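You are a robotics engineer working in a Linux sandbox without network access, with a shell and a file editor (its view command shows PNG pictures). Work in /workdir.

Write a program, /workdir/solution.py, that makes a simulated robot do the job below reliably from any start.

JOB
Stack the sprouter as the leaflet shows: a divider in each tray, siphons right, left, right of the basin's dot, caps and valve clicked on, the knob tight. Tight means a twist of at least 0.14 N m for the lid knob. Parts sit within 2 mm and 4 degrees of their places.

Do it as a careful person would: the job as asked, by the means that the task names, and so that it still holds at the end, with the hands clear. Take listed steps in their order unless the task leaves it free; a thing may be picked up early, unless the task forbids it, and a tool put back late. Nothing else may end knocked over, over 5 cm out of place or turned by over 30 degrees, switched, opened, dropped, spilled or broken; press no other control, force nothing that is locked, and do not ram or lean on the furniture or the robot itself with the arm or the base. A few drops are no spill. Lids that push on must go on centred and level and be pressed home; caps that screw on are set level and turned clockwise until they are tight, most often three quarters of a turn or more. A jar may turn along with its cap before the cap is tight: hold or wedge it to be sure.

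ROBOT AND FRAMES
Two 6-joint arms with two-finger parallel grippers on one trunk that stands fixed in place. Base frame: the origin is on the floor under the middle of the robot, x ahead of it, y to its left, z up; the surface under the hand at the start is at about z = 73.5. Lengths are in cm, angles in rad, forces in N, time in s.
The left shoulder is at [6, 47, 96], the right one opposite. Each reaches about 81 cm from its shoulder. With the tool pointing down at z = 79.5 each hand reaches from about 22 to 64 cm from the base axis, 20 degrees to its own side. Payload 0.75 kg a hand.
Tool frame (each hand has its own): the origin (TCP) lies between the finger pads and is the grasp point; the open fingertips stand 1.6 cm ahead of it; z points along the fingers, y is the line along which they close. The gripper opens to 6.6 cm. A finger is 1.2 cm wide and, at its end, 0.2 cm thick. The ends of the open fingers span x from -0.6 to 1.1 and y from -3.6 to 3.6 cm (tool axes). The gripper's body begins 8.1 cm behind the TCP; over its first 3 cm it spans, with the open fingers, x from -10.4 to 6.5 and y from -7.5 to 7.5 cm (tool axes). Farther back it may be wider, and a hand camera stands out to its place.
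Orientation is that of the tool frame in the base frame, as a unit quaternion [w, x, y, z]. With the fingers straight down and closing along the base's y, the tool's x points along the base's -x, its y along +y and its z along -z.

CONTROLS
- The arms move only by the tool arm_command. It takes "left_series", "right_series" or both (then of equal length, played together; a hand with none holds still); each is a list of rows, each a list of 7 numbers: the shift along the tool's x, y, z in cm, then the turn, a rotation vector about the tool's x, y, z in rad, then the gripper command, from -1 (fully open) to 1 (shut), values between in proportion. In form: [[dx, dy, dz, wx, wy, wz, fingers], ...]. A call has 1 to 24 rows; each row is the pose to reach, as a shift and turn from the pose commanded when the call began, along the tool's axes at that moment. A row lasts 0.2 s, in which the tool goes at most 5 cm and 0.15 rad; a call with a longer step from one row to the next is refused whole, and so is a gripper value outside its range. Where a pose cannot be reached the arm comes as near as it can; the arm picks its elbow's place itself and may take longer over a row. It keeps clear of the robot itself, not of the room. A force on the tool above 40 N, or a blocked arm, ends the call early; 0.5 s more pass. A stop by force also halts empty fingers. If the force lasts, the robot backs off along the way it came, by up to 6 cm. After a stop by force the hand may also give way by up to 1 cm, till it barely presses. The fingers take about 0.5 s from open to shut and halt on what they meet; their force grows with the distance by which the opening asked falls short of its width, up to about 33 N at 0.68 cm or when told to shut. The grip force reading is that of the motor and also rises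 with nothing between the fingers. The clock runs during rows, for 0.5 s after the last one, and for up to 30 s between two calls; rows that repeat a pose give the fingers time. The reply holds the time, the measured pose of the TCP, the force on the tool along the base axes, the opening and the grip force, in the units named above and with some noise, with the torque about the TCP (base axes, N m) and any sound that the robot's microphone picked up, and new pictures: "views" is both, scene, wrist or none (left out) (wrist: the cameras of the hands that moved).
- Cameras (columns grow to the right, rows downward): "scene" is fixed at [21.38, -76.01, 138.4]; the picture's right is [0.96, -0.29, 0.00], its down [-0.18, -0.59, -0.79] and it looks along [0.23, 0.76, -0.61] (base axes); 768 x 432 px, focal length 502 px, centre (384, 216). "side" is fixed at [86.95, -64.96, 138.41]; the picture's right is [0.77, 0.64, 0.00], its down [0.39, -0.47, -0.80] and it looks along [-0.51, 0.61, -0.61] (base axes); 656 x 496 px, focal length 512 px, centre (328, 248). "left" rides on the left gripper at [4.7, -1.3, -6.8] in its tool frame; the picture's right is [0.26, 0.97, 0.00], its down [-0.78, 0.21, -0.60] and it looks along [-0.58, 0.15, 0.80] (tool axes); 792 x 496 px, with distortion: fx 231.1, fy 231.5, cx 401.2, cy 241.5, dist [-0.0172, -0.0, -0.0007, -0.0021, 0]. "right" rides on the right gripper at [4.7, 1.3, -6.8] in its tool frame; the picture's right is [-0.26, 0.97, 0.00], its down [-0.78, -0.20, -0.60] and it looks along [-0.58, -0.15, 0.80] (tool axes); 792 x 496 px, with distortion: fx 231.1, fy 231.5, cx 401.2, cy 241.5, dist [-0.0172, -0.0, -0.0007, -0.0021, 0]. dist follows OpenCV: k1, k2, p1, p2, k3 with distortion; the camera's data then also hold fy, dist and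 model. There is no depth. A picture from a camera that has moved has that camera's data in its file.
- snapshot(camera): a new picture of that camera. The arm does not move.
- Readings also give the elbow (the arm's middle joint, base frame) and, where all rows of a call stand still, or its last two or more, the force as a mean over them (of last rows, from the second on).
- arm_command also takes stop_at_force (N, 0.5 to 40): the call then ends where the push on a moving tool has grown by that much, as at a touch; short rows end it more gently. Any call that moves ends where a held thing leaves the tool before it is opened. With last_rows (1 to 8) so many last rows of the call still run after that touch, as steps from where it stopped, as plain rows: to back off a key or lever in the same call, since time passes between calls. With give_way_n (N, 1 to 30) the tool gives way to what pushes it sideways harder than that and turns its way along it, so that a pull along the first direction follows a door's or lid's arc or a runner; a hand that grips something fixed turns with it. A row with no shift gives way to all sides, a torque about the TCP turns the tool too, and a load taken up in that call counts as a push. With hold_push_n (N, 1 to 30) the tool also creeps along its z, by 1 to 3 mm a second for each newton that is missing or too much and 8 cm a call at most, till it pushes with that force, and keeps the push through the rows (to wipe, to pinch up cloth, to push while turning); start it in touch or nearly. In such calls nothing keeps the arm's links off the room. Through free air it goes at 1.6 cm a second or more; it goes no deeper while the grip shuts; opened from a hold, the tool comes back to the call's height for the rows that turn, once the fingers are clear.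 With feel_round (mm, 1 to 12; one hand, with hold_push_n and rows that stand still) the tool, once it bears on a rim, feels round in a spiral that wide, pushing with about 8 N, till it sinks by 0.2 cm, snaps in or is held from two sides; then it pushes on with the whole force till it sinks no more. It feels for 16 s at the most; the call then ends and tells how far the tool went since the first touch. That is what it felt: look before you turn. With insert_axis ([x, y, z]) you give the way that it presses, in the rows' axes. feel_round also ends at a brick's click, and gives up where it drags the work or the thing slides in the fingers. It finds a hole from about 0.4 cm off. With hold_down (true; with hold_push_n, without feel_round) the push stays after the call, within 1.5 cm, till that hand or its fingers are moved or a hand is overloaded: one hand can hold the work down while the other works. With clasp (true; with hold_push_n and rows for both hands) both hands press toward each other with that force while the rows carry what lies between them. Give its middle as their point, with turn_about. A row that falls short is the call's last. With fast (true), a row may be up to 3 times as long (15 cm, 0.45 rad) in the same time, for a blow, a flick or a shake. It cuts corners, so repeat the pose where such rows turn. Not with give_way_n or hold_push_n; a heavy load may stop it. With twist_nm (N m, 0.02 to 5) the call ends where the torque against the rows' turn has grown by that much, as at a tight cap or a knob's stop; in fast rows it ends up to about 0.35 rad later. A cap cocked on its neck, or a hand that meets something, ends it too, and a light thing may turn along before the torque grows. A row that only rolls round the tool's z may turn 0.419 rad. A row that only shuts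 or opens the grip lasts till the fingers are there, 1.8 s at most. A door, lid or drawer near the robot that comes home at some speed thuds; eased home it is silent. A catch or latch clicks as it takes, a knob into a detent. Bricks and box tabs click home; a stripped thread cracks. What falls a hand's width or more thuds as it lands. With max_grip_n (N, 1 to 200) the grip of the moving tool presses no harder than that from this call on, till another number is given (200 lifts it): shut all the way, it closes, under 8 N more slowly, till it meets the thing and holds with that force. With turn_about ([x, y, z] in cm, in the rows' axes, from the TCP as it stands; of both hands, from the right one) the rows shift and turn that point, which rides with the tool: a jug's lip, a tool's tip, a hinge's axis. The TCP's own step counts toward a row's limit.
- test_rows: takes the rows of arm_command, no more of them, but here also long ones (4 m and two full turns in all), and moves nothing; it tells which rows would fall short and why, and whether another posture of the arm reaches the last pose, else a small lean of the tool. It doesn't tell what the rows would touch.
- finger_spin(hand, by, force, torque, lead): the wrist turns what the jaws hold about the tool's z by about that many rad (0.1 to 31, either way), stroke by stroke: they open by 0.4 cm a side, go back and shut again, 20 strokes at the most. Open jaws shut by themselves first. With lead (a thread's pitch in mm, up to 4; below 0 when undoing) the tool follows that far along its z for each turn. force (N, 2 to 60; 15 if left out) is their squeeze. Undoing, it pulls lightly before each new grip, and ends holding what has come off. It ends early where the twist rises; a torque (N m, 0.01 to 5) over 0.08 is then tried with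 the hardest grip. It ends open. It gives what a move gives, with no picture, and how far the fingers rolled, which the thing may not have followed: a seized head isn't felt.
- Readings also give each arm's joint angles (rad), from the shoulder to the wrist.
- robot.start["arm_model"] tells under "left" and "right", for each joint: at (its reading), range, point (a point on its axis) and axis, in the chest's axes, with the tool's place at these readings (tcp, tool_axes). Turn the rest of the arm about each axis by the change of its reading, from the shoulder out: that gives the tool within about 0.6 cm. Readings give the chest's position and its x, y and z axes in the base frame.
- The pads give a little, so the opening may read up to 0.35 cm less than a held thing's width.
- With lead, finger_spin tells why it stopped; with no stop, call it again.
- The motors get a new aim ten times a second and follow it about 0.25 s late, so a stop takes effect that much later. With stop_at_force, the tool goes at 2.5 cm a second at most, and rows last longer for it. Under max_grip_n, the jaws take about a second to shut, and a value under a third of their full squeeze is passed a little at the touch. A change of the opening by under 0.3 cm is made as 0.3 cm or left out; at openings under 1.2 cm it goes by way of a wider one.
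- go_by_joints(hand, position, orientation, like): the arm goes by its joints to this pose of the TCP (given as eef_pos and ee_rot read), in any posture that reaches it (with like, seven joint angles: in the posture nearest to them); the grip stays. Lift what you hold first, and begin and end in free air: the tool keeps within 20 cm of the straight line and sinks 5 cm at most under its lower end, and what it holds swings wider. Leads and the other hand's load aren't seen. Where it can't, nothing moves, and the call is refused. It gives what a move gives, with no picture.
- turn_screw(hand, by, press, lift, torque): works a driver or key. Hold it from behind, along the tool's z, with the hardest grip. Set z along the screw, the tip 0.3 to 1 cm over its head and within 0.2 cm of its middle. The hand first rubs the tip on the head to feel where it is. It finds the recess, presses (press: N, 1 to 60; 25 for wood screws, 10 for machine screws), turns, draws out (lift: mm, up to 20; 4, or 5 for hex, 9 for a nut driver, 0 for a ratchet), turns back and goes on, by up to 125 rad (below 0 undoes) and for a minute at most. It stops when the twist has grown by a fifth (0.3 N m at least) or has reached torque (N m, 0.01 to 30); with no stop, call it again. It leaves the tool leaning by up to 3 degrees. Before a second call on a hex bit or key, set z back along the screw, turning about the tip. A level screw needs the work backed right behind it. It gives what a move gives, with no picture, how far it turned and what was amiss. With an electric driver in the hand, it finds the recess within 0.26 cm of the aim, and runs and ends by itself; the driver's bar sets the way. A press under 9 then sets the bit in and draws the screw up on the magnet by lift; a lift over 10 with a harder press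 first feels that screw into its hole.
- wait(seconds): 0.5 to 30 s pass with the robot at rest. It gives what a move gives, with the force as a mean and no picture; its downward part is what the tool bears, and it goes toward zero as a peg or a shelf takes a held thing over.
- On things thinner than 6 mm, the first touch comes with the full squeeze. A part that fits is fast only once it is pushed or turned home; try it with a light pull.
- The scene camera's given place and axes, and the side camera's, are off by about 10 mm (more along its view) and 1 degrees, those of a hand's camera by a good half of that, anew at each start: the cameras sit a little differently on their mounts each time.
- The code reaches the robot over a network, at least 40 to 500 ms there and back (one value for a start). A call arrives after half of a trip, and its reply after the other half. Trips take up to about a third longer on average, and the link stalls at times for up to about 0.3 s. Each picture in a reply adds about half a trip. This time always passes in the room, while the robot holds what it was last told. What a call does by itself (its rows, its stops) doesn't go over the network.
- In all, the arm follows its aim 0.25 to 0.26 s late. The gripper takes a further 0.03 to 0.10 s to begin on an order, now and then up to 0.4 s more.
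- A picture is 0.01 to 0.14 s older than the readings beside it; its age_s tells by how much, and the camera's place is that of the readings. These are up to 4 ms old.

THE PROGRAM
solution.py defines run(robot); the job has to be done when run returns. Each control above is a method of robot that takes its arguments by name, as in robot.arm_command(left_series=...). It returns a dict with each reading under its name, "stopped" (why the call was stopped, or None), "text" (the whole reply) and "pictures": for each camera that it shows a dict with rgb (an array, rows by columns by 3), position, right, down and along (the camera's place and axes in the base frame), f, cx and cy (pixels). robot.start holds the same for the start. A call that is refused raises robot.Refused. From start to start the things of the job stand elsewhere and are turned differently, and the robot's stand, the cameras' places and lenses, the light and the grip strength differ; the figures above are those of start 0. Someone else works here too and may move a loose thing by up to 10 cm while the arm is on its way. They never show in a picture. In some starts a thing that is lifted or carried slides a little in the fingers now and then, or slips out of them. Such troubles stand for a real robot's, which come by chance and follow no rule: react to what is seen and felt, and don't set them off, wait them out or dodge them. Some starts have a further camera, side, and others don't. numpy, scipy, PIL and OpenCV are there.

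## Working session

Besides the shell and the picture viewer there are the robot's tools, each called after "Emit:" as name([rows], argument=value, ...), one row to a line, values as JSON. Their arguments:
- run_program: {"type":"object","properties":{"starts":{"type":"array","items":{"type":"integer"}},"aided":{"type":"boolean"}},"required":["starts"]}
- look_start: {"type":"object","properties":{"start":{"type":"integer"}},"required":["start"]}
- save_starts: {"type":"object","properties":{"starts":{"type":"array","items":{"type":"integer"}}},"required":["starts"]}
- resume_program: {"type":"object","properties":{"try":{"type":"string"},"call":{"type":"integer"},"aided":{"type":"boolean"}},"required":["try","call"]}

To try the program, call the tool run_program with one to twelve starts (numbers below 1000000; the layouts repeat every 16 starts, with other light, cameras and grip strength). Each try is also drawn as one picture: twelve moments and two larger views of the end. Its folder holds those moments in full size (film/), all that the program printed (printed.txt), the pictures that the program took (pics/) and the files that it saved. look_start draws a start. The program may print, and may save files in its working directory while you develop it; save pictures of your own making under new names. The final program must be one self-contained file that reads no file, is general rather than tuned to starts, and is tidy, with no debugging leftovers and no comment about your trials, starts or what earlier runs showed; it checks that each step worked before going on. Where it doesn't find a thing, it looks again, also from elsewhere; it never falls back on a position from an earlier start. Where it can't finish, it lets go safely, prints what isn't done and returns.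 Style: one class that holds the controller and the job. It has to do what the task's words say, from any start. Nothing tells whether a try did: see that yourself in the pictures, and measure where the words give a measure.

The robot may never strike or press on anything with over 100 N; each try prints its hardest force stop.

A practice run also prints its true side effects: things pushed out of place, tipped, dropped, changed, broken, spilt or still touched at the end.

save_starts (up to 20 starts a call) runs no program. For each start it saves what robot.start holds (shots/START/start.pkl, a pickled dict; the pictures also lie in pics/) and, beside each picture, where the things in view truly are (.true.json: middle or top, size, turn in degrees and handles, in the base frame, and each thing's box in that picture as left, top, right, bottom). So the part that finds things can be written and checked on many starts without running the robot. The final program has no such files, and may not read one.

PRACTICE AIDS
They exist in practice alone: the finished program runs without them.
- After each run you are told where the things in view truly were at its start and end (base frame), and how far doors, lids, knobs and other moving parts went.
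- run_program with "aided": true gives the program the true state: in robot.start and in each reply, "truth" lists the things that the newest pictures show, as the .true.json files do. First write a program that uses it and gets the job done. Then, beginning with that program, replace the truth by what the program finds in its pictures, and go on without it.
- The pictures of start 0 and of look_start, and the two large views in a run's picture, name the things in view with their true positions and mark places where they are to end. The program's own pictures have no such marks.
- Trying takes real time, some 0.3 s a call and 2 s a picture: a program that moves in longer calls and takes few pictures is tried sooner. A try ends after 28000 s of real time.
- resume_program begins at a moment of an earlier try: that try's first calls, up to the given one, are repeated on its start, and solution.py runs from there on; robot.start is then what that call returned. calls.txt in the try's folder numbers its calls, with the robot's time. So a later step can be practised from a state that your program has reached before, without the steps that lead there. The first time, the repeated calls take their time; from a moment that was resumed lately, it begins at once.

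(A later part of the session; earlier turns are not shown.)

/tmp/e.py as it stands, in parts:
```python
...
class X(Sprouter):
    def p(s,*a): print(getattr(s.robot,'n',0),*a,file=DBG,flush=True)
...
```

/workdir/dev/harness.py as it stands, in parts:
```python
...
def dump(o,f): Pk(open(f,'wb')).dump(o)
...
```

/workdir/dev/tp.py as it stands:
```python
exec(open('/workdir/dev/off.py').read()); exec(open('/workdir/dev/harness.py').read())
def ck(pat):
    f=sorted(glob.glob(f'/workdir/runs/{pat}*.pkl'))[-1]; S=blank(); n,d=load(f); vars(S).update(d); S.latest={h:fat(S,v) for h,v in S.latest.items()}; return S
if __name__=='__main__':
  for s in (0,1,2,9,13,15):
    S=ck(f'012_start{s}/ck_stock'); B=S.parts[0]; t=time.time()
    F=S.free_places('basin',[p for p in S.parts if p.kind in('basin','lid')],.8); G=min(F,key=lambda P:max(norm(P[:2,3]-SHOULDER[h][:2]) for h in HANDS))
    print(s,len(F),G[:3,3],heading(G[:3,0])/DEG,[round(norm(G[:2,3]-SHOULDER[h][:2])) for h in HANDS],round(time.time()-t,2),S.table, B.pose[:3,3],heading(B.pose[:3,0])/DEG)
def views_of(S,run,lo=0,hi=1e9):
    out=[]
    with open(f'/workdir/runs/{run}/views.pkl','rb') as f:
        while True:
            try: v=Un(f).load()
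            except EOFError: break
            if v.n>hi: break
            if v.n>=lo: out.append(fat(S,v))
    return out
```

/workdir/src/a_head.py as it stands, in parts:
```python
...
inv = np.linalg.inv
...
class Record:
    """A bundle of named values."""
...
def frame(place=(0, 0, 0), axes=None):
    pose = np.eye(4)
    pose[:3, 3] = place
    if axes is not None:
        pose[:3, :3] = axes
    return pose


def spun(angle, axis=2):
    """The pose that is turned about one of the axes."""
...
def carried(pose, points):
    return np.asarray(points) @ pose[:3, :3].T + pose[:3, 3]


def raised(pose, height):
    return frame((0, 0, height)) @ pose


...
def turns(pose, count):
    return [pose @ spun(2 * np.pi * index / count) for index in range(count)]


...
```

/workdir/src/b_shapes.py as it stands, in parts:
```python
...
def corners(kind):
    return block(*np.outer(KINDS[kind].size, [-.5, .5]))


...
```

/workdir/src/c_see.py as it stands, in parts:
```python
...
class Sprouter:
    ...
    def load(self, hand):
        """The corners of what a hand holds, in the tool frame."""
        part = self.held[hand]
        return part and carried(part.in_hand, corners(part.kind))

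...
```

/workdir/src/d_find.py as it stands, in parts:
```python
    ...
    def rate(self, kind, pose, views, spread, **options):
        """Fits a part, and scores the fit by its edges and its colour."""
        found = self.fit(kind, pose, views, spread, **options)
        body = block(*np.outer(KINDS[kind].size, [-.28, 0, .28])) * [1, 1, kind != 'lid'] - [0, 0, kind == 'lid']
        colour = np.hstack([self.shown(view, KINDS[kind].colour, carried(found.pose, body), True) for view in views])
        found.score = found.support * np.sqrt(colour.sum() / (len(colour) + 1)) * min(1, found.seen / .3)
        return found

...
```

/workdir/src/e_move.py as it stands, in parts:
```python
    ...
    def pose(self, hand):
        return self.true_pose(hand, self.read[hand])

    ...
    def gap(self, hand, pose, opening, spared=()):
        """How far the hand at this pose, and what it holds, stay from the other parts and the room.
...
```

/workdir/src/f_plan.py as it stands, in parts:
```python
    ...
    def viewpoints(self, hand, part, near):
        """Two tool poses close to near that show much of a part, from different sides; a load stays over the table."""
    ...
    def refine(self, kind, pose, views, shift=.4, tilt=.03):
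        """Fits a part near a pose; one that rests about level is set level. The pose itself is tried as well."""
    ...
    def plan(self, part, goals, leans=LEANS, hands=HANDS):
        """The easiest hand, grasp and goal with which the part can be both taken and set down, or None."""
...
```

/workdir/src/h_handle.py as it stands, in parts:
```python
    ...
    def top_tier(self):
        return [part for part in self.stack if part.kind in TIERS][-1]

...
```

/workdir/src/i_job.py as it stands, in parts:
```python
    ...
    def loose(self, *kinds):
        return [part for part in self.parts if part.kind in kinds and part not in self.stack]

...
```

```bash
cd /workdir; export OMP_NUM_THREADS=1 OPENBLAS_NUM_THREADS=1; cat > dev/t59.py <<'E'
__name__='x'
exec(open('/workdir/dev/tp.py').read())
import re,collections
R=collections.defaultdict(list)
def met(kind,P,G):
    off=carried(inv(G)@P,corners(kind))-corners(kind)
    return off[:,2].max()*10,abs(off[:,:1 if kind=='divider' else 2]).max()*10
for r in sorted(glob.glob('runs/027*'))[int(sys.argv[1])::2]:
    r=r[5:]; cks=sorted((int(f.split('/')[-1].split('_')[2]),f.split('/')[-1].split('_')[1]) for f in glob.glob(f'runs/{r}/ck_*'))
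    seats=[(int(l.split()[0]),l.split()[2]) for l in open(f'runs/{r}/dbg.txt') if ' SEAT ' in l]
    S=ck(f'{r}/ck_stock'); A=views_of(S,r)
    for n,kind in seats:
        if kind=='knob': continue
        c=[c for c in cks if c[0]>=n and c[1].startswith(kind)][0]; S=ck(f'{r}/ck_{c[1]}_{c[0]}_'); G=S.stack[-1].pose; base=S.stack[-3 if kind=='divider' else -1]
        V=[Record(**vars(v)) for v in A if v.n<=n][-2:]
        f=S.refine(kind,G,V)
        if kind=='divider':
            B=S.refine('tray',base.pose,V,.2,.01).pose; a=met(kind,f.pose,B@inv(base.pose)@G)
            for v in V: v.camera=base.pose@inv(S.refine('tray',base.pose,[v],.2,.01).pose)@v.camera
            g=S.refine(kind,G,V,.3,.02); b=met(kind,g.pose,G)
        else:
            a=met(kind,f.pose,G); P=[S.refine(kind,G,[v]) for v in V]; g=P[0]; b=met(kind,(P[0].pose+P[1].pose)/2,G)
        u=S.rate(kind,G,V,[.1,.1,.05,.001,.001,.01],search=False)
        R[kind].append((*a,*b,f.support,g.support,u.support))
        if max(a+b)>2.4: print(r,n,kind,np.round(R[kind][-1],2),flush=True)
dump(dict(R),f'/tmp/seat{sys.argv[1]}.pkl')
E
(python3 dev/t59.py 0 > /tmp/a0 2>&1 &  python3 dev/t59.py 1 > /tmp/a1 2>&1; wait); cat /tmp/a0 /tmp/a1 | tail -40; python3 - <<'E'
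import pickle,numpy as np
A=[pickle.load(open(f'/tmp/seat{i}.pkl','rb')) for i in (0,1)]
for k in A[0]:
    v=np.array(A[0][k]+A[1][k]); print(k,len(v),'mean',v.mean(0).round(2),'max',v.max(0).round(2))
E
```

```text
027_start33 142 divider [-4.56  2.47 -2.5   1.52  0.61  0.57  0.54]
027_start33 214 divider [-4.09  2.18  6.77  2.29  0.6   0.48  0.38]
027_start33 280 divider [-4.96  2.22  2.57  1.34  0.62  0.41  0.39]
027_start35 326 divider [5.07 2.96 4.88 2.61 0.56 0.61 0.55]
027_start35 350 divider [5.21 3.02 2.89 1.64 0.57 0.68 0.61]
027_start49 211 divider [-1.09  0.69  3.35  1.04  0.62  0.56  0.53]
027_start36 287 divider [2.07 1.02 4.89 1.32 0.64 0.51 0.48]
027_start42 403 lid [0.9  3.19 0.89 3.15 0.79 0.87 0.64]
027_start48 183 divider [-3.4   2.88 -2.34  1.57  0.61  0.56  0.53]
tray 37 mean [0.05 0.97 0.09 1.02 0.7  0.79 0.7 ] max [0.84 2.05 0.94 2.12 0.82 0.87 0.82]
divider 38 mean [-0.81  1.    0.14  0.76  0.63  0.62  0.6 ] max [5.21 3.02 6.77 2.61 0.71 0.71 0.71]
tank 12 mean [ 0.    0.7  -0.13  0.72  0.65  0.7   0.65] max [0.69 1.14 0.64 1.21 0.71 0.81 0.71]
lid 12 mean [-0.2   1.11 -0.03  1.14  0.78  0.87  0.77] max [0.9  3.19 0.95 3.15 0.9  0.91 0.89]
```

```bash
cd /workdir; export OMP_NUM_THREADS=1 OPENBLAS_NUM_THREADS=1; cat > dev/t60.py <<'E'
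__name__='x'
exec(open('/workdir/dev/tp.py').read())
import re,collections
R=collections.defaultdict(list); rng=np.random.default_rng(0)
for r in sorted(glob.glob('runs/027*'))[int(sys.argv[1])::2]:
    r=r[5:]; cks=sorted((int(f.split('/')[-1].split('_')[2]),f.split('/')[-1].split('_')[1]) for f in glob.glob(f'runs/{r}/ck_*'))
    seats=[(int(l.split()[0]),l.split()[2]) for l in open(f'runs/{r}/dbg.txt') if ' SEAT ' in l]
    S=ck(f'{r}/ck_stock'); A=views_of(S,r)
    for n,kind in seats:
        if kind=='knob': continue
        c=[c for c in cks if c[0]>=n and c[1].startswith(kind)][0]; S=ck(f'{r}/ck_{c[1]}_{c[0]}_'); G=S.stack[-1].pose; base=S.stack[-3 if kind=='divider' else -1]
        V=[Record(**vars(v)) for v in A if v.n<=n][-2:]
        f=S.refine(kind,G,V); s=rng.choice([1,-1])
        if kind=='divider':
            G=S.refine('tray',base.pose,V,.2,.01).pose@inv(base.pose)@G
            W=[G,G@frame((0,5.3*s,0))@spun(.06*rng.choice([1,-1]))@frame((0,-5.3*s,0)),G@frame((0,5.3*s,0))@spun(.1*s,0)@frame((0,-5.3*s,0)),raised(G,-.6)]
        else:
            T=G@spun(rng.integers(4)*np.pi/2); W=[G]+[frame((0,0,0))@T@frame((0,5.5+d,0))@spun(a,0)@frame((0,-5.5,0))@inv(T)@G for d,a in((.2,.045),(-.2,.045))]+[frame((.2,.2,-.5))@G]
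        R[kind].append([S.rate(kind,w,V,[.03,.03,.02,.001,.001,.004],search=False).support/f.support for w in W])
dump(dict(R),f'/tmp/seat{sys.argv[1]}.pkl')
E
(python3 dev/t60.py 0 > /tmp/a0 2>&1 &  python3 dev/t60.py 1 > /tmp/a1 2>&1; wait); cat /tmp/a0 /tmp/a1 | tail -40; python3 - <<'E'
import pickle,numpy as np
A=[pickle.load(open(f'/tmp/seat{i}.pkl','rb')) for i in (0,1)]
for k in A[0]:
    v=np.array(A[0][k]+A[1][k]); print(k,len(v),'right',np.sort(v[:,0])[:6].round(2),'wrong median',np.median(v[:,1:],0).round(2),'max',v[:,1:].max(0).round(2))
E
cat > /tmp/t.py <<'E'
__name__='x'
exec(open('/workdir/dev/tp.py').read())
S=ck('027_start33/ck_lid13'); h='right'
k=S.loose('knob')[0]; p=S.plan(k,turns(S.top_tier().pose@frame((0,0,2.5)),12)); g=S.viewpoints(p.hand,k,p.start@p.grasp.pose)[0]
print([round(S.gap(h,raised(g,z),6.6),1) for z in range(0,22,2)])
E
python3 /tmp/t.py
```

```text
tray 37 right [0.82 0.95 0.95 0.96 0.96 0.97] wrong median [0.55 0.49 0.23] max [0.78 0.73 0.53]
divider 38 right [0.64 0.74 0.79 0.81 0.82 0.83] wrong median [0.26 0.57 0.62] max [0.39 0.77 0.96]
tank 12 right [0.93 0.97 0.97 0.98 0.98 0.99] wrong median [0.66 0.64 0.21] max [0.78 0.81 0.51]
lid 12 right [0.72 0.94 0.96 0.97 0.97 0.99] wrong median [0.59 0.57 0.36] max [0.77 0.79 0.62]
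[np.float64(2.1), np.float64(2.1), np.float64(2.2), np.float64(3.2), 4.4, 4.4, 4.4, 4.4, 4.4, 4.4, 4.4]
```

```bash
cd /workdir && ls && wc -l src/*.py fin/*.py && cat src/e_move.py
```

```text
__pycache__
dev
exp
fin
pics
runs
shots
show_true.py
solution.py
src
src_old15
src_v19
src_v22
src_v24
start0
v
  173 src/a_head.py
  224 src/b_shapes.py
  207 src/c_see.py
  156 src/d_find.py
  214 src/e_move.py
  162 src/f_plan.py
   76 src/g_start.py
  261 src/h_handle.py
  242 src/i_job.py
    8 fin/z_run.py
 1723 total

    # ---- Moving ----

    def note(self, reply):
        """Takes over the readings of a reply."""
        self.reply = reply
        self.heard += ''.join(line for line in reply['text'].splitlines() if line.startswith('heard'))
        for hand in HANDS:
            w, x, y, z = reply[hand + '_ee_rot']
            self.read[hand] = frame(reply[hand + '_eef_pos'], Rotation.from_quat([x, y, z, w]).as_matrix())
        return reply

    def pose(self, hand):
        return self.true_pose(hand, self.read[hand])

    def joints(self, hand):
        return joints_for(hand, self.read[hand])

    def opening(self, hand):
        return self.reply[hand + '_grip_width']

    def view(self, hand):
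        """The picture of the last move."""
        return self.make_view(hand, self.reply['pictures'][hand], self.read[hand], self.opening(hand))

    def joints_at(self, hand, pose, exact=True):
        """The joint readings at which the tool really is at a pose, or None where it is too far."""
        stand, offsets, sag, wrist = self.errors[hand].reshape(4, 6)
        joints = joints_for(hand, frame(SHOULDER[hand]) @ inv(pose_of(stand)) @ frame(-SHOULDER[hand])
                            @ pose @ inv(pose_of(wrist)))
        if joints is None:
            return None
        result = joints - offsets
        for _ in range(2 * exact):
            result = joints - offsets - sag * weight_torques(hand, result)
        return result

    def strain(self, hand, pose):
        return strain_of(self.joints_at(hand, pose, False))

    def jump(self, hand, aim):
        """Goes to a commanded pose by the joints, after which the commanded pose is known."""
        x, y, z, w = Rotation.from_matrix(aim[:3, :3]).as_quat()
        self.note(self.robot.go_by_joints(hand=hand, position=aim[:3, 3].tolist(), orientation=[w, x, y, z]))
        self.aim[hand] = aim
        self.adrift.discard(hand)

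    def command(self, hand, aims, look=False, **options):
        """Sends commanded poses as rows."""
        while aims:
            chunk, aims = aims[:20], aims[20:]
            rows = [[*step_of(inv(self.aim[hand]) @ aim).tolist(), self.grip[hand]] for aim in chunk]
            views = 'wrist' if look and not aims else 'none'
            self.note(self.robot.arm_command(**{hand + '_series': rows}, views=views, **options))
            self.aim[hand] = chunk[-1]
            if self.reply['stopped']:
                self.lose_aim(hand)
                break
        return self.reply

    def lose_aim(self, hand):
        """Notes that the robot has taken the measured pose for the commanded one."""
        self.aim[hand] = self.read[hand]
        self.adrift.add(hand)

    def aim_for(self, hand, joints, ways, push=0.):
        """The aims with which the joints come to rest at these angles, after moving these ways."""
        weight, friction = self.extra_lag[hand]
        return joints - lag_of(hand, joints, ways, push) - weight - ways * friction

    def steer(self, hand, legs, **options):
        """Takes the joints' aims through legs, each an end and a pace in cm a row."""
        last, aims = joints_for(hand, self.aim[hand]), [self.aim[hand]]
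        for index, (end, pace) in enumerate(legs, 1):
            for count in range(1, 200):
                shares = 1 - (1 - np.arange(1, count + 1) / count) ** (1.5 if index == len(legs) else 1)
                leg = [tool_pose(hand, last + (end - last) * share) for share in shares]
                steps = np.array([step_of(inv(a) @ b) for a, b in zip(aims[-1:] + leg, leg)])
                if norm(steps[:, :3], axis=1).max() < pace and norm(steps[:, 3:], axis=1).max() < min(.145, pace / 12):
                    break
            aims, last = aims + leg, end
        self.command(hand, aims[1:] + aims[-1:], **options)

    def drive(self, hand, *goals, pace=4.5, free=True, **options):
        """Takes the joints through goals, allowing for their lag, and learns that lag in free air.

        Each leg begins by taking up the friction; a joint that is to stay rests in the middle of it.
        """
        joints, legs = self.joints(hand), []
        for goal in goals:
            ways = np.sign(goal - joints) * (abs(goal - joints) > LEAST_MOVE)
            far, goal = abs(goal - joints) > .01, np.where(ways, goal, joints)
            legs += [(self.aim_for(hand, joints, ways), 4.5), (self.aim_for(hand, goal, ways), pace)]
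            joints = goal
        self.steer(hand, legs, **options)
        if self.reply['stopped']:
            raise Mishap('the arm was stopped')
        if free and hand not in self.adrift:
            miss = np.clip(self.joints(hand) - joints, -.012, .012) * far * [.08, .2, .1, .1, .12, .1]
            self.extra_lag[hand] += [miss, miss * ways]

    def move(self, hand, *poses, **options):
        """Takes the tool through true poses."""
        goals = [self.joints_at(hand, pose) for pose in poses]
        if any(goal is None for goal in goals):
            raise Mishap('a pose is out of reach')
        self.drive(hand, *goals, **options)

    def rise(self, hand, height, **options):
        start = self.pose(hand)
        self.move(hand, self.lifted(hand, start, start[2, 3] + height), pace=1.2, **options)

    def pitched(self, hand, pose, height):
        """The pose that the shoulder alone raises by a height."""
        joints = self.joints_at(hand, pose)
        if joints is None:
            raise Mishap('a pose is out of reach')
        return self.true_pose(hand, None, joints=joints - PITCH * height / norm(pose[:2, 3] - SHOULDER[hand][:2]))

    def fine_joints(self, hand, pose, point):
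        """The joints that bring a point of the tool, and its heading, to a pose, with waist and elbow kept still."""
        joints, used = self.joints(hand), PITCH + WRIST > 0
        for _ in range(4):
            now = self.true_pose(hand, None, joints=joints)
            miss = np.r_[carried(pose, point) - carried(now, point), turn_of(pose @ inv(now))[2]]
            rolls = [link[2, axis] for link, axis in zip(link_poses(hand, joints), AXES)]
            levers = np.vstack([jacobian(hand, joints, carried(now, point)), rolls])
            joints[used] += np.linalg.solve(levers[:, used], miss)
        return joints

    def trim(self, hand, pose, point):
        """Sets the wrist so that the shoulder alone brings a point of the tool to its place at a pose."""
        for effort in range(4):
            change = (self.fine_joints(hand, pose, point) - self.joints(hand)) * WRIST
            change *= abs(change) > [1, 1, 1, .003, .003, .007]
            if not change.any():
                break
            self.drive(hand, self.joints(hand) + change + .0012 * effort * np.sign(change), pace=1)

    def push(self, hand, force):
        """Presses straight down from where the tool bears on something."""
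        self.steer(hand, [(self.aim_for(hand, self.joints(hand), PITCH, force), .5)] * 2)

    def rub(self, hand, point, radius):
        """Takes a point of the tool once round a level circle, by the wrist alone."""
        aim = joints_for(hand, self.aim[hand])
        levers = jacobian(hand, aim, carried(self.aim[hand], point))[:2, 3:5]
        circle = np.linalg.solve(levers, rings((radius, 0))[::2, :2].T).T
        self.command(hand, [tool_pose(hand, aim + [0, 0, 0, *turn, 0]) for turn in [*circle, circle[0], (0, 0)]])

    def roll(self, hand, angle, pace=.1, **options):
        """Turns the tool clockwise about its own axis, by the last joint alone."""
        angles = np.linspace(0, angle, int(abs(angle) / pace) + 2)[1:]
        return self.command(hand, [self.aim[hand] @ spun(share) for share in [*angles, angle]], **options)

    def set_fingers(self, hand, opening):
        self.grip[hand] = 1 - 2 * opening / FULL_OPENING
        self.command(hand, [self.aim[hand]] * 3)

    # ---- Keeping clear ----

    def ground_under(self, points):
        return self.table + sampled(self.ground, cells_of(points))

    def gap(self, hand, pose, opening, spared=()):
        """How far the hand at this pose, and what it holds, stay from the other parts and the room.

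        The room is the robot's platform, the ground, and walls that may stand at the table's ends.
        """
        points, held = hand_points(round(opening, 1)), self.held[hand]
        if held and held not in spared:
            sides = [np.linspace(-size / 2, size / 2, 2 + int(size / 1.5)) for size in KINDS[held.kind].size]
            points = np.vstack([points, carried(held.in_hand, block(*sides))])
        body, grazing, points = points[:, 2] < -6.2, .5 * (points[:, 2] > .7), carried(pose, points)
        others = [part for part in self.parts if part is not held and part not in spared]
        return min(gap_between(points[~body], others), gap_between(points[body], others) - .6,
                   norm(np.maximum(points[:, ::2] - PLATFORM, 0), axis=1).min() - 2,
                   (points[:, 2] - self.ground_under(points) + grazing - .3 * body).min(),
                   points[:, 1].min() - self.ends[0], self.ends[1] - points[:, 1].max())

    def lifted(self, hand, pose, height):
        """The pose raised to a height, and drawn in towards the shoulder as far as the reach demands."""
        pose = raised(pose, max(0, height - pose[2, 3]))
        inward = frame(unit((SHOULDER[hand] - pose[:3, 3] + 20 * pose[:3, 2]) * [1, 1, 0]))
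        for _ in range(20):
            joints = self.joints_at(hand, pose, False)
            if joints is not None and joints[2] > WORKING[2, 0]:
                break
            pose = inward @ pose
        return pose

    def way_is_clear(self, hand, way, margin):
        joints = [self.joints_at(hand, pose, False) for pose in way]
        for a, b in zip(joints, joints[1:]):
            count = 2 + int(abs(b - a) @ [50, 50, 40, 25, 25, 12] / 4)
            if any(self.gap(hand, self.true_pose(hand, None, joints=between), self.opening(hand)) < margin
                   for between in np.linspace(a, b, count)[1:]):
                return False
        return True

    def travel(self, hand, goal, **options):
        """Goes to a pose by the lowest way that is clear: straight, or up, across and down."""
        if hand in self.adrift:
            self.jump(hand, self.aim[hand])
        start = self.pose(hand)
        margin = min(2, *(self.gap(hand, pose, self.opening(hand)) - .4 for pose in (start, goal)))
        low = max(start[2, 3], goal[2, 3])
        ways = [[start, goal]] + [[start, self.lifted(hand, start, height), self.lifted(hand, goal, height), goal]
                                  for height in np.arange(low, max(low + 6, self.table + 40), 3)]
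        for way in ways:
            if self.way_is_clear(hand, way, margin):
                self.move(hand, *way[1:], pace=3.5 if self.held[hand] else 4.7, **options)
                return
        raise Mishap('no clear way')
```

```bash
cd /workdir && cat src/i_job.py fin/z_run.py && cat dev/build.sh dev/x.sh dev/tp.py dev/ed.py
```

```text
    # ---- The job ----

    def loose(self, *kinds):
        return [part for part in self.parts if part.kind in kinds and part not in self.stack]

    def way_for(self, basin, spot):
        """The freest way on which to slide the basin to a spot, and the parts that stand in it."""
        shift, turn = spot[:3, 3] - basin.pose[:3, 3], turn_of(spot @ inv(basin.pose))[2]
        sides = np.linspace(-7, 7, 15)
        footprint, options = block(sides, sides, [-1.5, -.5]), []
        for across, round_ in product((1, 2, 4), (1, .5, 3)):
            way = [frame(shift * [share, share ** across, 0]) @ basin.pose @ spun(turn * share ** round_)
                   for share in np.linspace(0, 1, 9)[1:]]
            points = np.vstack([carried(pose, footprint) for pose in way])
            blockers = [part for part in self.parts if part is not basin and gap_between(points, [part]) < .3]
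            options.append(((self.ground_under(points) - self.table).sum() + 10 * len(blockers), way, blockers))
        return min(options, key=first)[1:]

    def spot_for(self, basin):
        """The free pose on the table at which the arms can best work over the basin."""
        def remoteness(pose):
            large, small, flat = (pose[:2, 3] - SHOULDER[hand][:2] for hand in hands)
            # A hand that holds a divider can lean only along it.
            wrist = min(norm(flat + way * pose[:2, 1]) for way in (13, -13))
            return (max(norm(large) - 4, norm(small)) + 3 * max(0, min(reaches(pose)) - UPRIGHT_REACH)
                    + 3 * max(0, wrist - UPRIGHT_REACH - 2))

        hands = [self.nearest_hand(np.median([part.pose[:3, 3] for part in self.loose(kind)], axis=0))
                 for kind in ('tray', 'cap', 'divider')]
        quarter = max(turns(np.eye(4), 4), key=lambda pose: pose[:3, 0] @ basin.pose[:3, 0])
        spots = self.free_places('basin', self.loose('basin', 'lid', *ROUND), .7)
        return min((pose @ quarter for pose in spots if pose[2, 3] < self.table + 2.5), key=remoteness)

    def slide_basin(self):
        """Draws the heavy basin along the table to where both arms can work over it."""
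        self.map_obstacles()
        basin, = self.loose('basin')
        spot = self.spot_for(basin)
        way, blockers = self.way_for(basin, spot)
        for part in blockers:
            self.set_aside(part, np.array([pose[:2, 3] for pose in way]))
        hand = self.take(basin, [spot]).hand
        way = [raised(pose, .2) @ inv(basin.in_hand) for pose in self.way_for(basin, spot)[0]]
        try:
            self.move(hand, *way, pace=1.5, free=False)
            short = (way[-1] - self.pose(hand))[:3, 3] * [1, 1, 0]
            self.move(hand, frame(np.clip(short, -.8, .8)) @ way[-1], pace=1.5, free=False)
        finally:
            self.let_go(hand)
        self.use(hand)
        basin.pose = frame(basin.pose[:3, 3] * [1, 1, 0] + spot[2, 3] * UP) @ spun(heading(basin.pose[:3, 0]))
        self.locate(hand, basin, way[-1])
        if norm(basin.pose[:2, 3] - spot[:2, 3]) > 1.2:
            raise Mishap('the basin did not get to its spot')
        self.stack.append(basin)

    def lay_out(self):
        """Stands the round parts upright and clear of the stack."""
        spot = self.stack[0].pose[None, :2, 3]
        for part in self.loose(*ROUND):
            if part.pose[2, 2] < .9 or part.kind != 'cap' and 6 < norm(spot - part.pose[:2, 3]) < ROOM - 3:
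                self.set_aside(part, spot)

    def height_over(self, hand, goal):
        return (self.pose(hand) @ self.held[hand].in_hand)[2, 3] - goal[2, 3]

    def hover(self, hand, base, relative):
        """Holds the part just over its place on a tier, and measures both there."""
        part = self.held[hand]
        views = self.locate(hand, base, base.pose @ relative @ inv(part.in_hand))
        self.check_hold(hand)
        entry = raised(base.pose @ relative, ENTRY[part.kind]) @ inv(part.in_hand)
        self.travel(hand, self.pitched(hand, entry, 4))
        self.move(hand, self.pitched(hand, entry, 1.4), pace=1, look=True)
        self.check_hold(hand)
        if part.kind not in TIERS:
            self.confirm(base, [views[-1], self.view(hand)], shift=.1, tilt=.005)

    def enter(self, hand, goal):
        """Lowers the part from its hover into or onto its place, and tells whether it went in."""
        part = self.held[hand]
        height, seated, size = ENTRY[part.kind], SEATED[part.kind], KINDS[part.kind].size[2]
        tool, foot = goal @ inv(part.in_hand), carried(part.in_hand, (0, 0, -size / 2))
        self.trim(hand, raised(tool, height), foot)
        below = self.fine_joints(hand, raised(tool, height - (.6 if part.kind in ROUND else 1.3)), foot)
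        self.drive(hand, np.where(PITCH, below, self.joints(hand)), pace=1, free=False)
        if part.kind in ROUND and self.height_over(hand, goal) > seated:
            self.rub(hand, foot, .2)
        if part.kind not in TIERS and self.height_over(hand, goal) < max(seated, height - .65):
            self.drive(hand, self.fine_joints(hand, raised(tool, -.6), foot), pace=1, free=False)
        return self.height_over(hand, goal) < seated

    def insert(self, hand, base, relative):
        """Puts the held part in its place on a tier; where it does not go in, it is measured and tried anew."""
        kind = self.held[hand].kind
        for probe in PROBES:
            self.hover(hand, base, relative)
            if self.enter(hand, frame(probe) @ base.pose @ relative) or 'snap' in self.heard:
                return
            self.rise(hand, ENTRY[kind] + 3, free=False)
        raise Mishap(f'the {kind} does not go in')

    def check_seat(self, hand, part, base, relative):
        """Makes sure that a part that was let go sits in its place on a tier."""
        near = self.pose(hand)
        self.use(hand)
        part.pose = base.pose @ relative
        views = self.locate(hand, part, raised(near, -5))
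        if part.kind == 'tray':
            self.orient(part, views)
        elif part.kind not in TIERS:
            self.confirm(base, views, shift=.2, tilt=.01)
        goal = base.pose @ relative
        if part.kind in ROUND:
            off = (part.pose[:3, 3] - goal[:3, 3])[None]
        else:
            off = carried(inv(goal) @ part.pose, corners(part.kind)) - corners(part.kind)
        # The ends of a divider are hidden in the slots that hold them.
        if off[:, 2].max() > .3 or abs(off[:, :1 if part.kind == 'divider' else 2]).max() > .35:
            raise Mishap(f'the {part.kind} does not sit in its place')

    def add(self, kind, place, side):
        """Brings the next part to the stack."""
        self.lay_out()
        base = self.top_tier()
        goals = turns(base.pose @ frame(place), 12 if kind in ROUND else 2 if kind == 'divider' else 4)
        if side:
            goals = [max(goals, key=lambda pose: side * pose[:3, 0] @ self.stack[0].pose[:3, 0])]
        part = min(self.loose(kind), key=lambda part: norm(part.pose[:2, 3] - base.pose[:2, 3]))
        plan = self.plan(part, goals)
        if not plan:
            self.relay(part, goals, np.inf)
        elif kind in CLICKING and plan.cost > 1.2 and not overlaps(kind, part.pose, [base]):
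            self.relay(part, goals, .6)
        plan = self.take(part, goals)
        relative = inv(base.pose) @ plan.goal
        # A cap or valve that is part way on would take the tier along if it were lifted.
        if kind not in CLICKING or norm(part.pose[:3, 3] - plan.goal[:3, 3]) > .7:
            self.lift(plan.hand)
            self.insert(plan.hand, base, relative)
        for force in CLICK_FORCES:
            if kind in CLICKING and 'snap' not in self.heard:
                self.push(plan.hand, force)
        self.let_go(plan.hand)
        if kind not in CLICKING:
            self.check_seat(plan.hand, part, base, relative)
        elif 'snap' not in self.heard:
            raise Mishap(f'the {kind} did not click')
        part.pose, self.heard = base.pose @ relative, ''
        self.stack.append(part)

    def over_knob(self, knob):
        """The plan to take the knob with the wrist's axis on its own, at the start of a stroke."""
        hand = self.nearest_hand(knob.pose[:3, 3])
        grasp = self.grasps('knob', hand, (0,))[0]
        grasp.pose = grasp.pose @ frame((TIP, 0, .6)) @ pose_of(self.errors[hand][-6:])
        joints = self.joints_at(hand, knob.pose @ grasp.pose)
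        if joints is None:
            raise Mishap('the knob is out of reach')
        joints[5] = -STROKE / 2
        return Record(hand=hand, grasp=grasp, start=self.true_pose(hand, None, joints=joints) @ inv(grasp.pose))

    def stroke(self, knob, gently):
        """Grips the knob anew and turns it, with a push that keeps the stack still; tells whether it resisted."""
        plan = self.over_knob(knob)
        hand = plan.hand
        self.surround(knob, plan)
        self.set_fingers(hand, 0)
        if self.opening(hand) < 2.5:
            raise self.miss(knob)
        self.push(hand, 12)
        if gently:
            resisted = any(self.roll(hand, .02)[hand + '_moment'][2] > TIGHT for _ in range(30))
        else:
            resisted = any(self.roll(hand, STROKE / 3, twist_nm=.12)['stopped'] for _ in range(3))
        self.set_fingers(hand, plan.grasp.opening)
        self.rise(hand, 5, free=False)
        return resisted

    def tighten(self):
        """Screws the knob down in long strokes till it is snug, then in small steps till it is tight."""
        lid, knob = self.stack[-2:]
        plan = self.over_knob(knob)
        self.use(plan.hand)
        self.locate(plan.hand, lid, plan.start @ plan.grasp.pose)
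        knob.pose = raised(lid.pose @ frame(KNOB_HOME), .2)
        for _ in range(10):
            gently, self.snug = self.snug, self.stroke(knob, self.snug)
            if gently and self.snug:
                self.check_seat(plan.hand, knob, lid, frame(KNOB_HOME))
                self.tight = True
                return
        raise Mishap('the knob does not get tight')

    def recover(self):
        """After a mishap: draws the hands up, puts back what they hold, and finds what was lost."""
        for hand in HANDS:
            if self.held[hand]:
                self.check_grip(hand)
                self.set_down(hand, self.held[hand].pose)
            elif self.gap(hand, self.pose(hand), self.opening(hand)) < 1.5:
                self.set_fingers(hand, min(FULL_OPENING, self.opening(hand) + .6))
                self.rise(hand, 5, free=False)
        while self.lost:
            self.search(self.lost[0])

    def advance(self):
        """Does the next step of the job."""
        self.recover()
        if not self.parts:
            self.take_stock(*self.calibrate())
        elif not self.stack:
            self.slide_basin()
        elif len(self.stack) <= len(STEPS):
            self.add(*STEPS[len(self.stack) - 1])
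        else:
            self.tighten()

    def attempt(self, step, *arguments):
        """Does a step and notes where it fails; a ValueError stands for a fit or a choice that came up empty."""
        try:
            step(*arguments)
        except (Mishap, ValueError, self.robot.Refused) as mishap:
            print('Mishap:', mishap)
            self.failures.append(len(self.stack))

    def work(self):
        """Goes through the steps; after a mishap, a step is done again."""
        while not self.tight and self.failures.count(len(self.stack)) < TRIES:
            self.attempt(self.advance)

    def withdraw(self):
        """Puts down what the hands still hold, and takes them clear of the table."""
        self.lost = []
        self.attempt(self.recover)
        for hand in HANDS:
            self.attempt(self.park, hand)

    def left_to_do(self):
        steps = ['place the basin', *(f'add a {kind}' for kind, _, _ in STEPS)][len(self.stack):]
        return steps + ['tighten the knob'] * (not self.tight)


def run(robot):
    sprouter = Sprouter(robot)
    sprouter.work()
    sprouter.withdraw()
    if not sprouter.tight:
        print('Not done:', ', '.join(sprouter.left_to_do()))
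#!/bin/sh
cd /workdir; if [ -n "$1" ]; then cat src/*.py dev/harness.py $1 > solution.py; else cat src/*.py fin/z_run.py > solution.py; fi; python3 -m py_compile solution.py && wc -l solution.py
#!/bin/sh
cd /workdir; cat exp/x.py exp/$1.py > /tmp/e.py; dev/build.sh /tmp/e.py
exec(open('/workdir/dev/off.py').read()); exec(open('/workdir/dev/harness.py').read())
def ck(pat):
    f=sorted(glob.glob(f'/workdir/runs/{pat}*.pkl'))[-1]; S=blank(); n,d=load(f); vars(S).update(d); S.latest={h:fat(S,v) for h,v in S.latest.items()}; return S
if __name__=='__main__':
  for s in (0,1,2,9,13,15):
    S=ck(f'012_start{s}/ck_stock'); B=S.parts[0]; t=time.time()
    F=S.free_places('basin',[p for p in S.parts if p.kind in('basin','lid')],.8); G=min(F,key=lambda P:max(norm(P[:2,3]-SHOULDER[h][:2]) for h in HANDS))
    print(s,len(F),G[:3,3],heading(G[:3,0])/DEG,[round(norm(G[:2,3]-SHOULDER[h][:2])) for h in HANDS],round(time.time()-t,2),S.table, B.pose[:3,3],heading(B.pose[:3,0])/DEG)
def views_of(S,run,lo=0,hi=1e9):
    out=[]
    with open(f'/workdir/runs/{run}/views.pkl','rb') as f:
        while True:
            try: v=Un(f).load()
            except EOFError: break
            if v.n>hi: break
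            if v.n>=lo: out.append(fat(S,v))
    return out
def sub(f,a,b,cnt=1):
    f='/workdir/'+f; s=open(f).read(); assert a in s,(f,a[:60]); open(f,'w').write(s.replace(a,b,cnt))
def between(f,a,b,new):
    f='/workdir/'+f; s=open(f).read(); i=s.index(a); j=s.index(b,i) if b else len(s); open(f,'w').write(s[:i]+new+s[j:])
```

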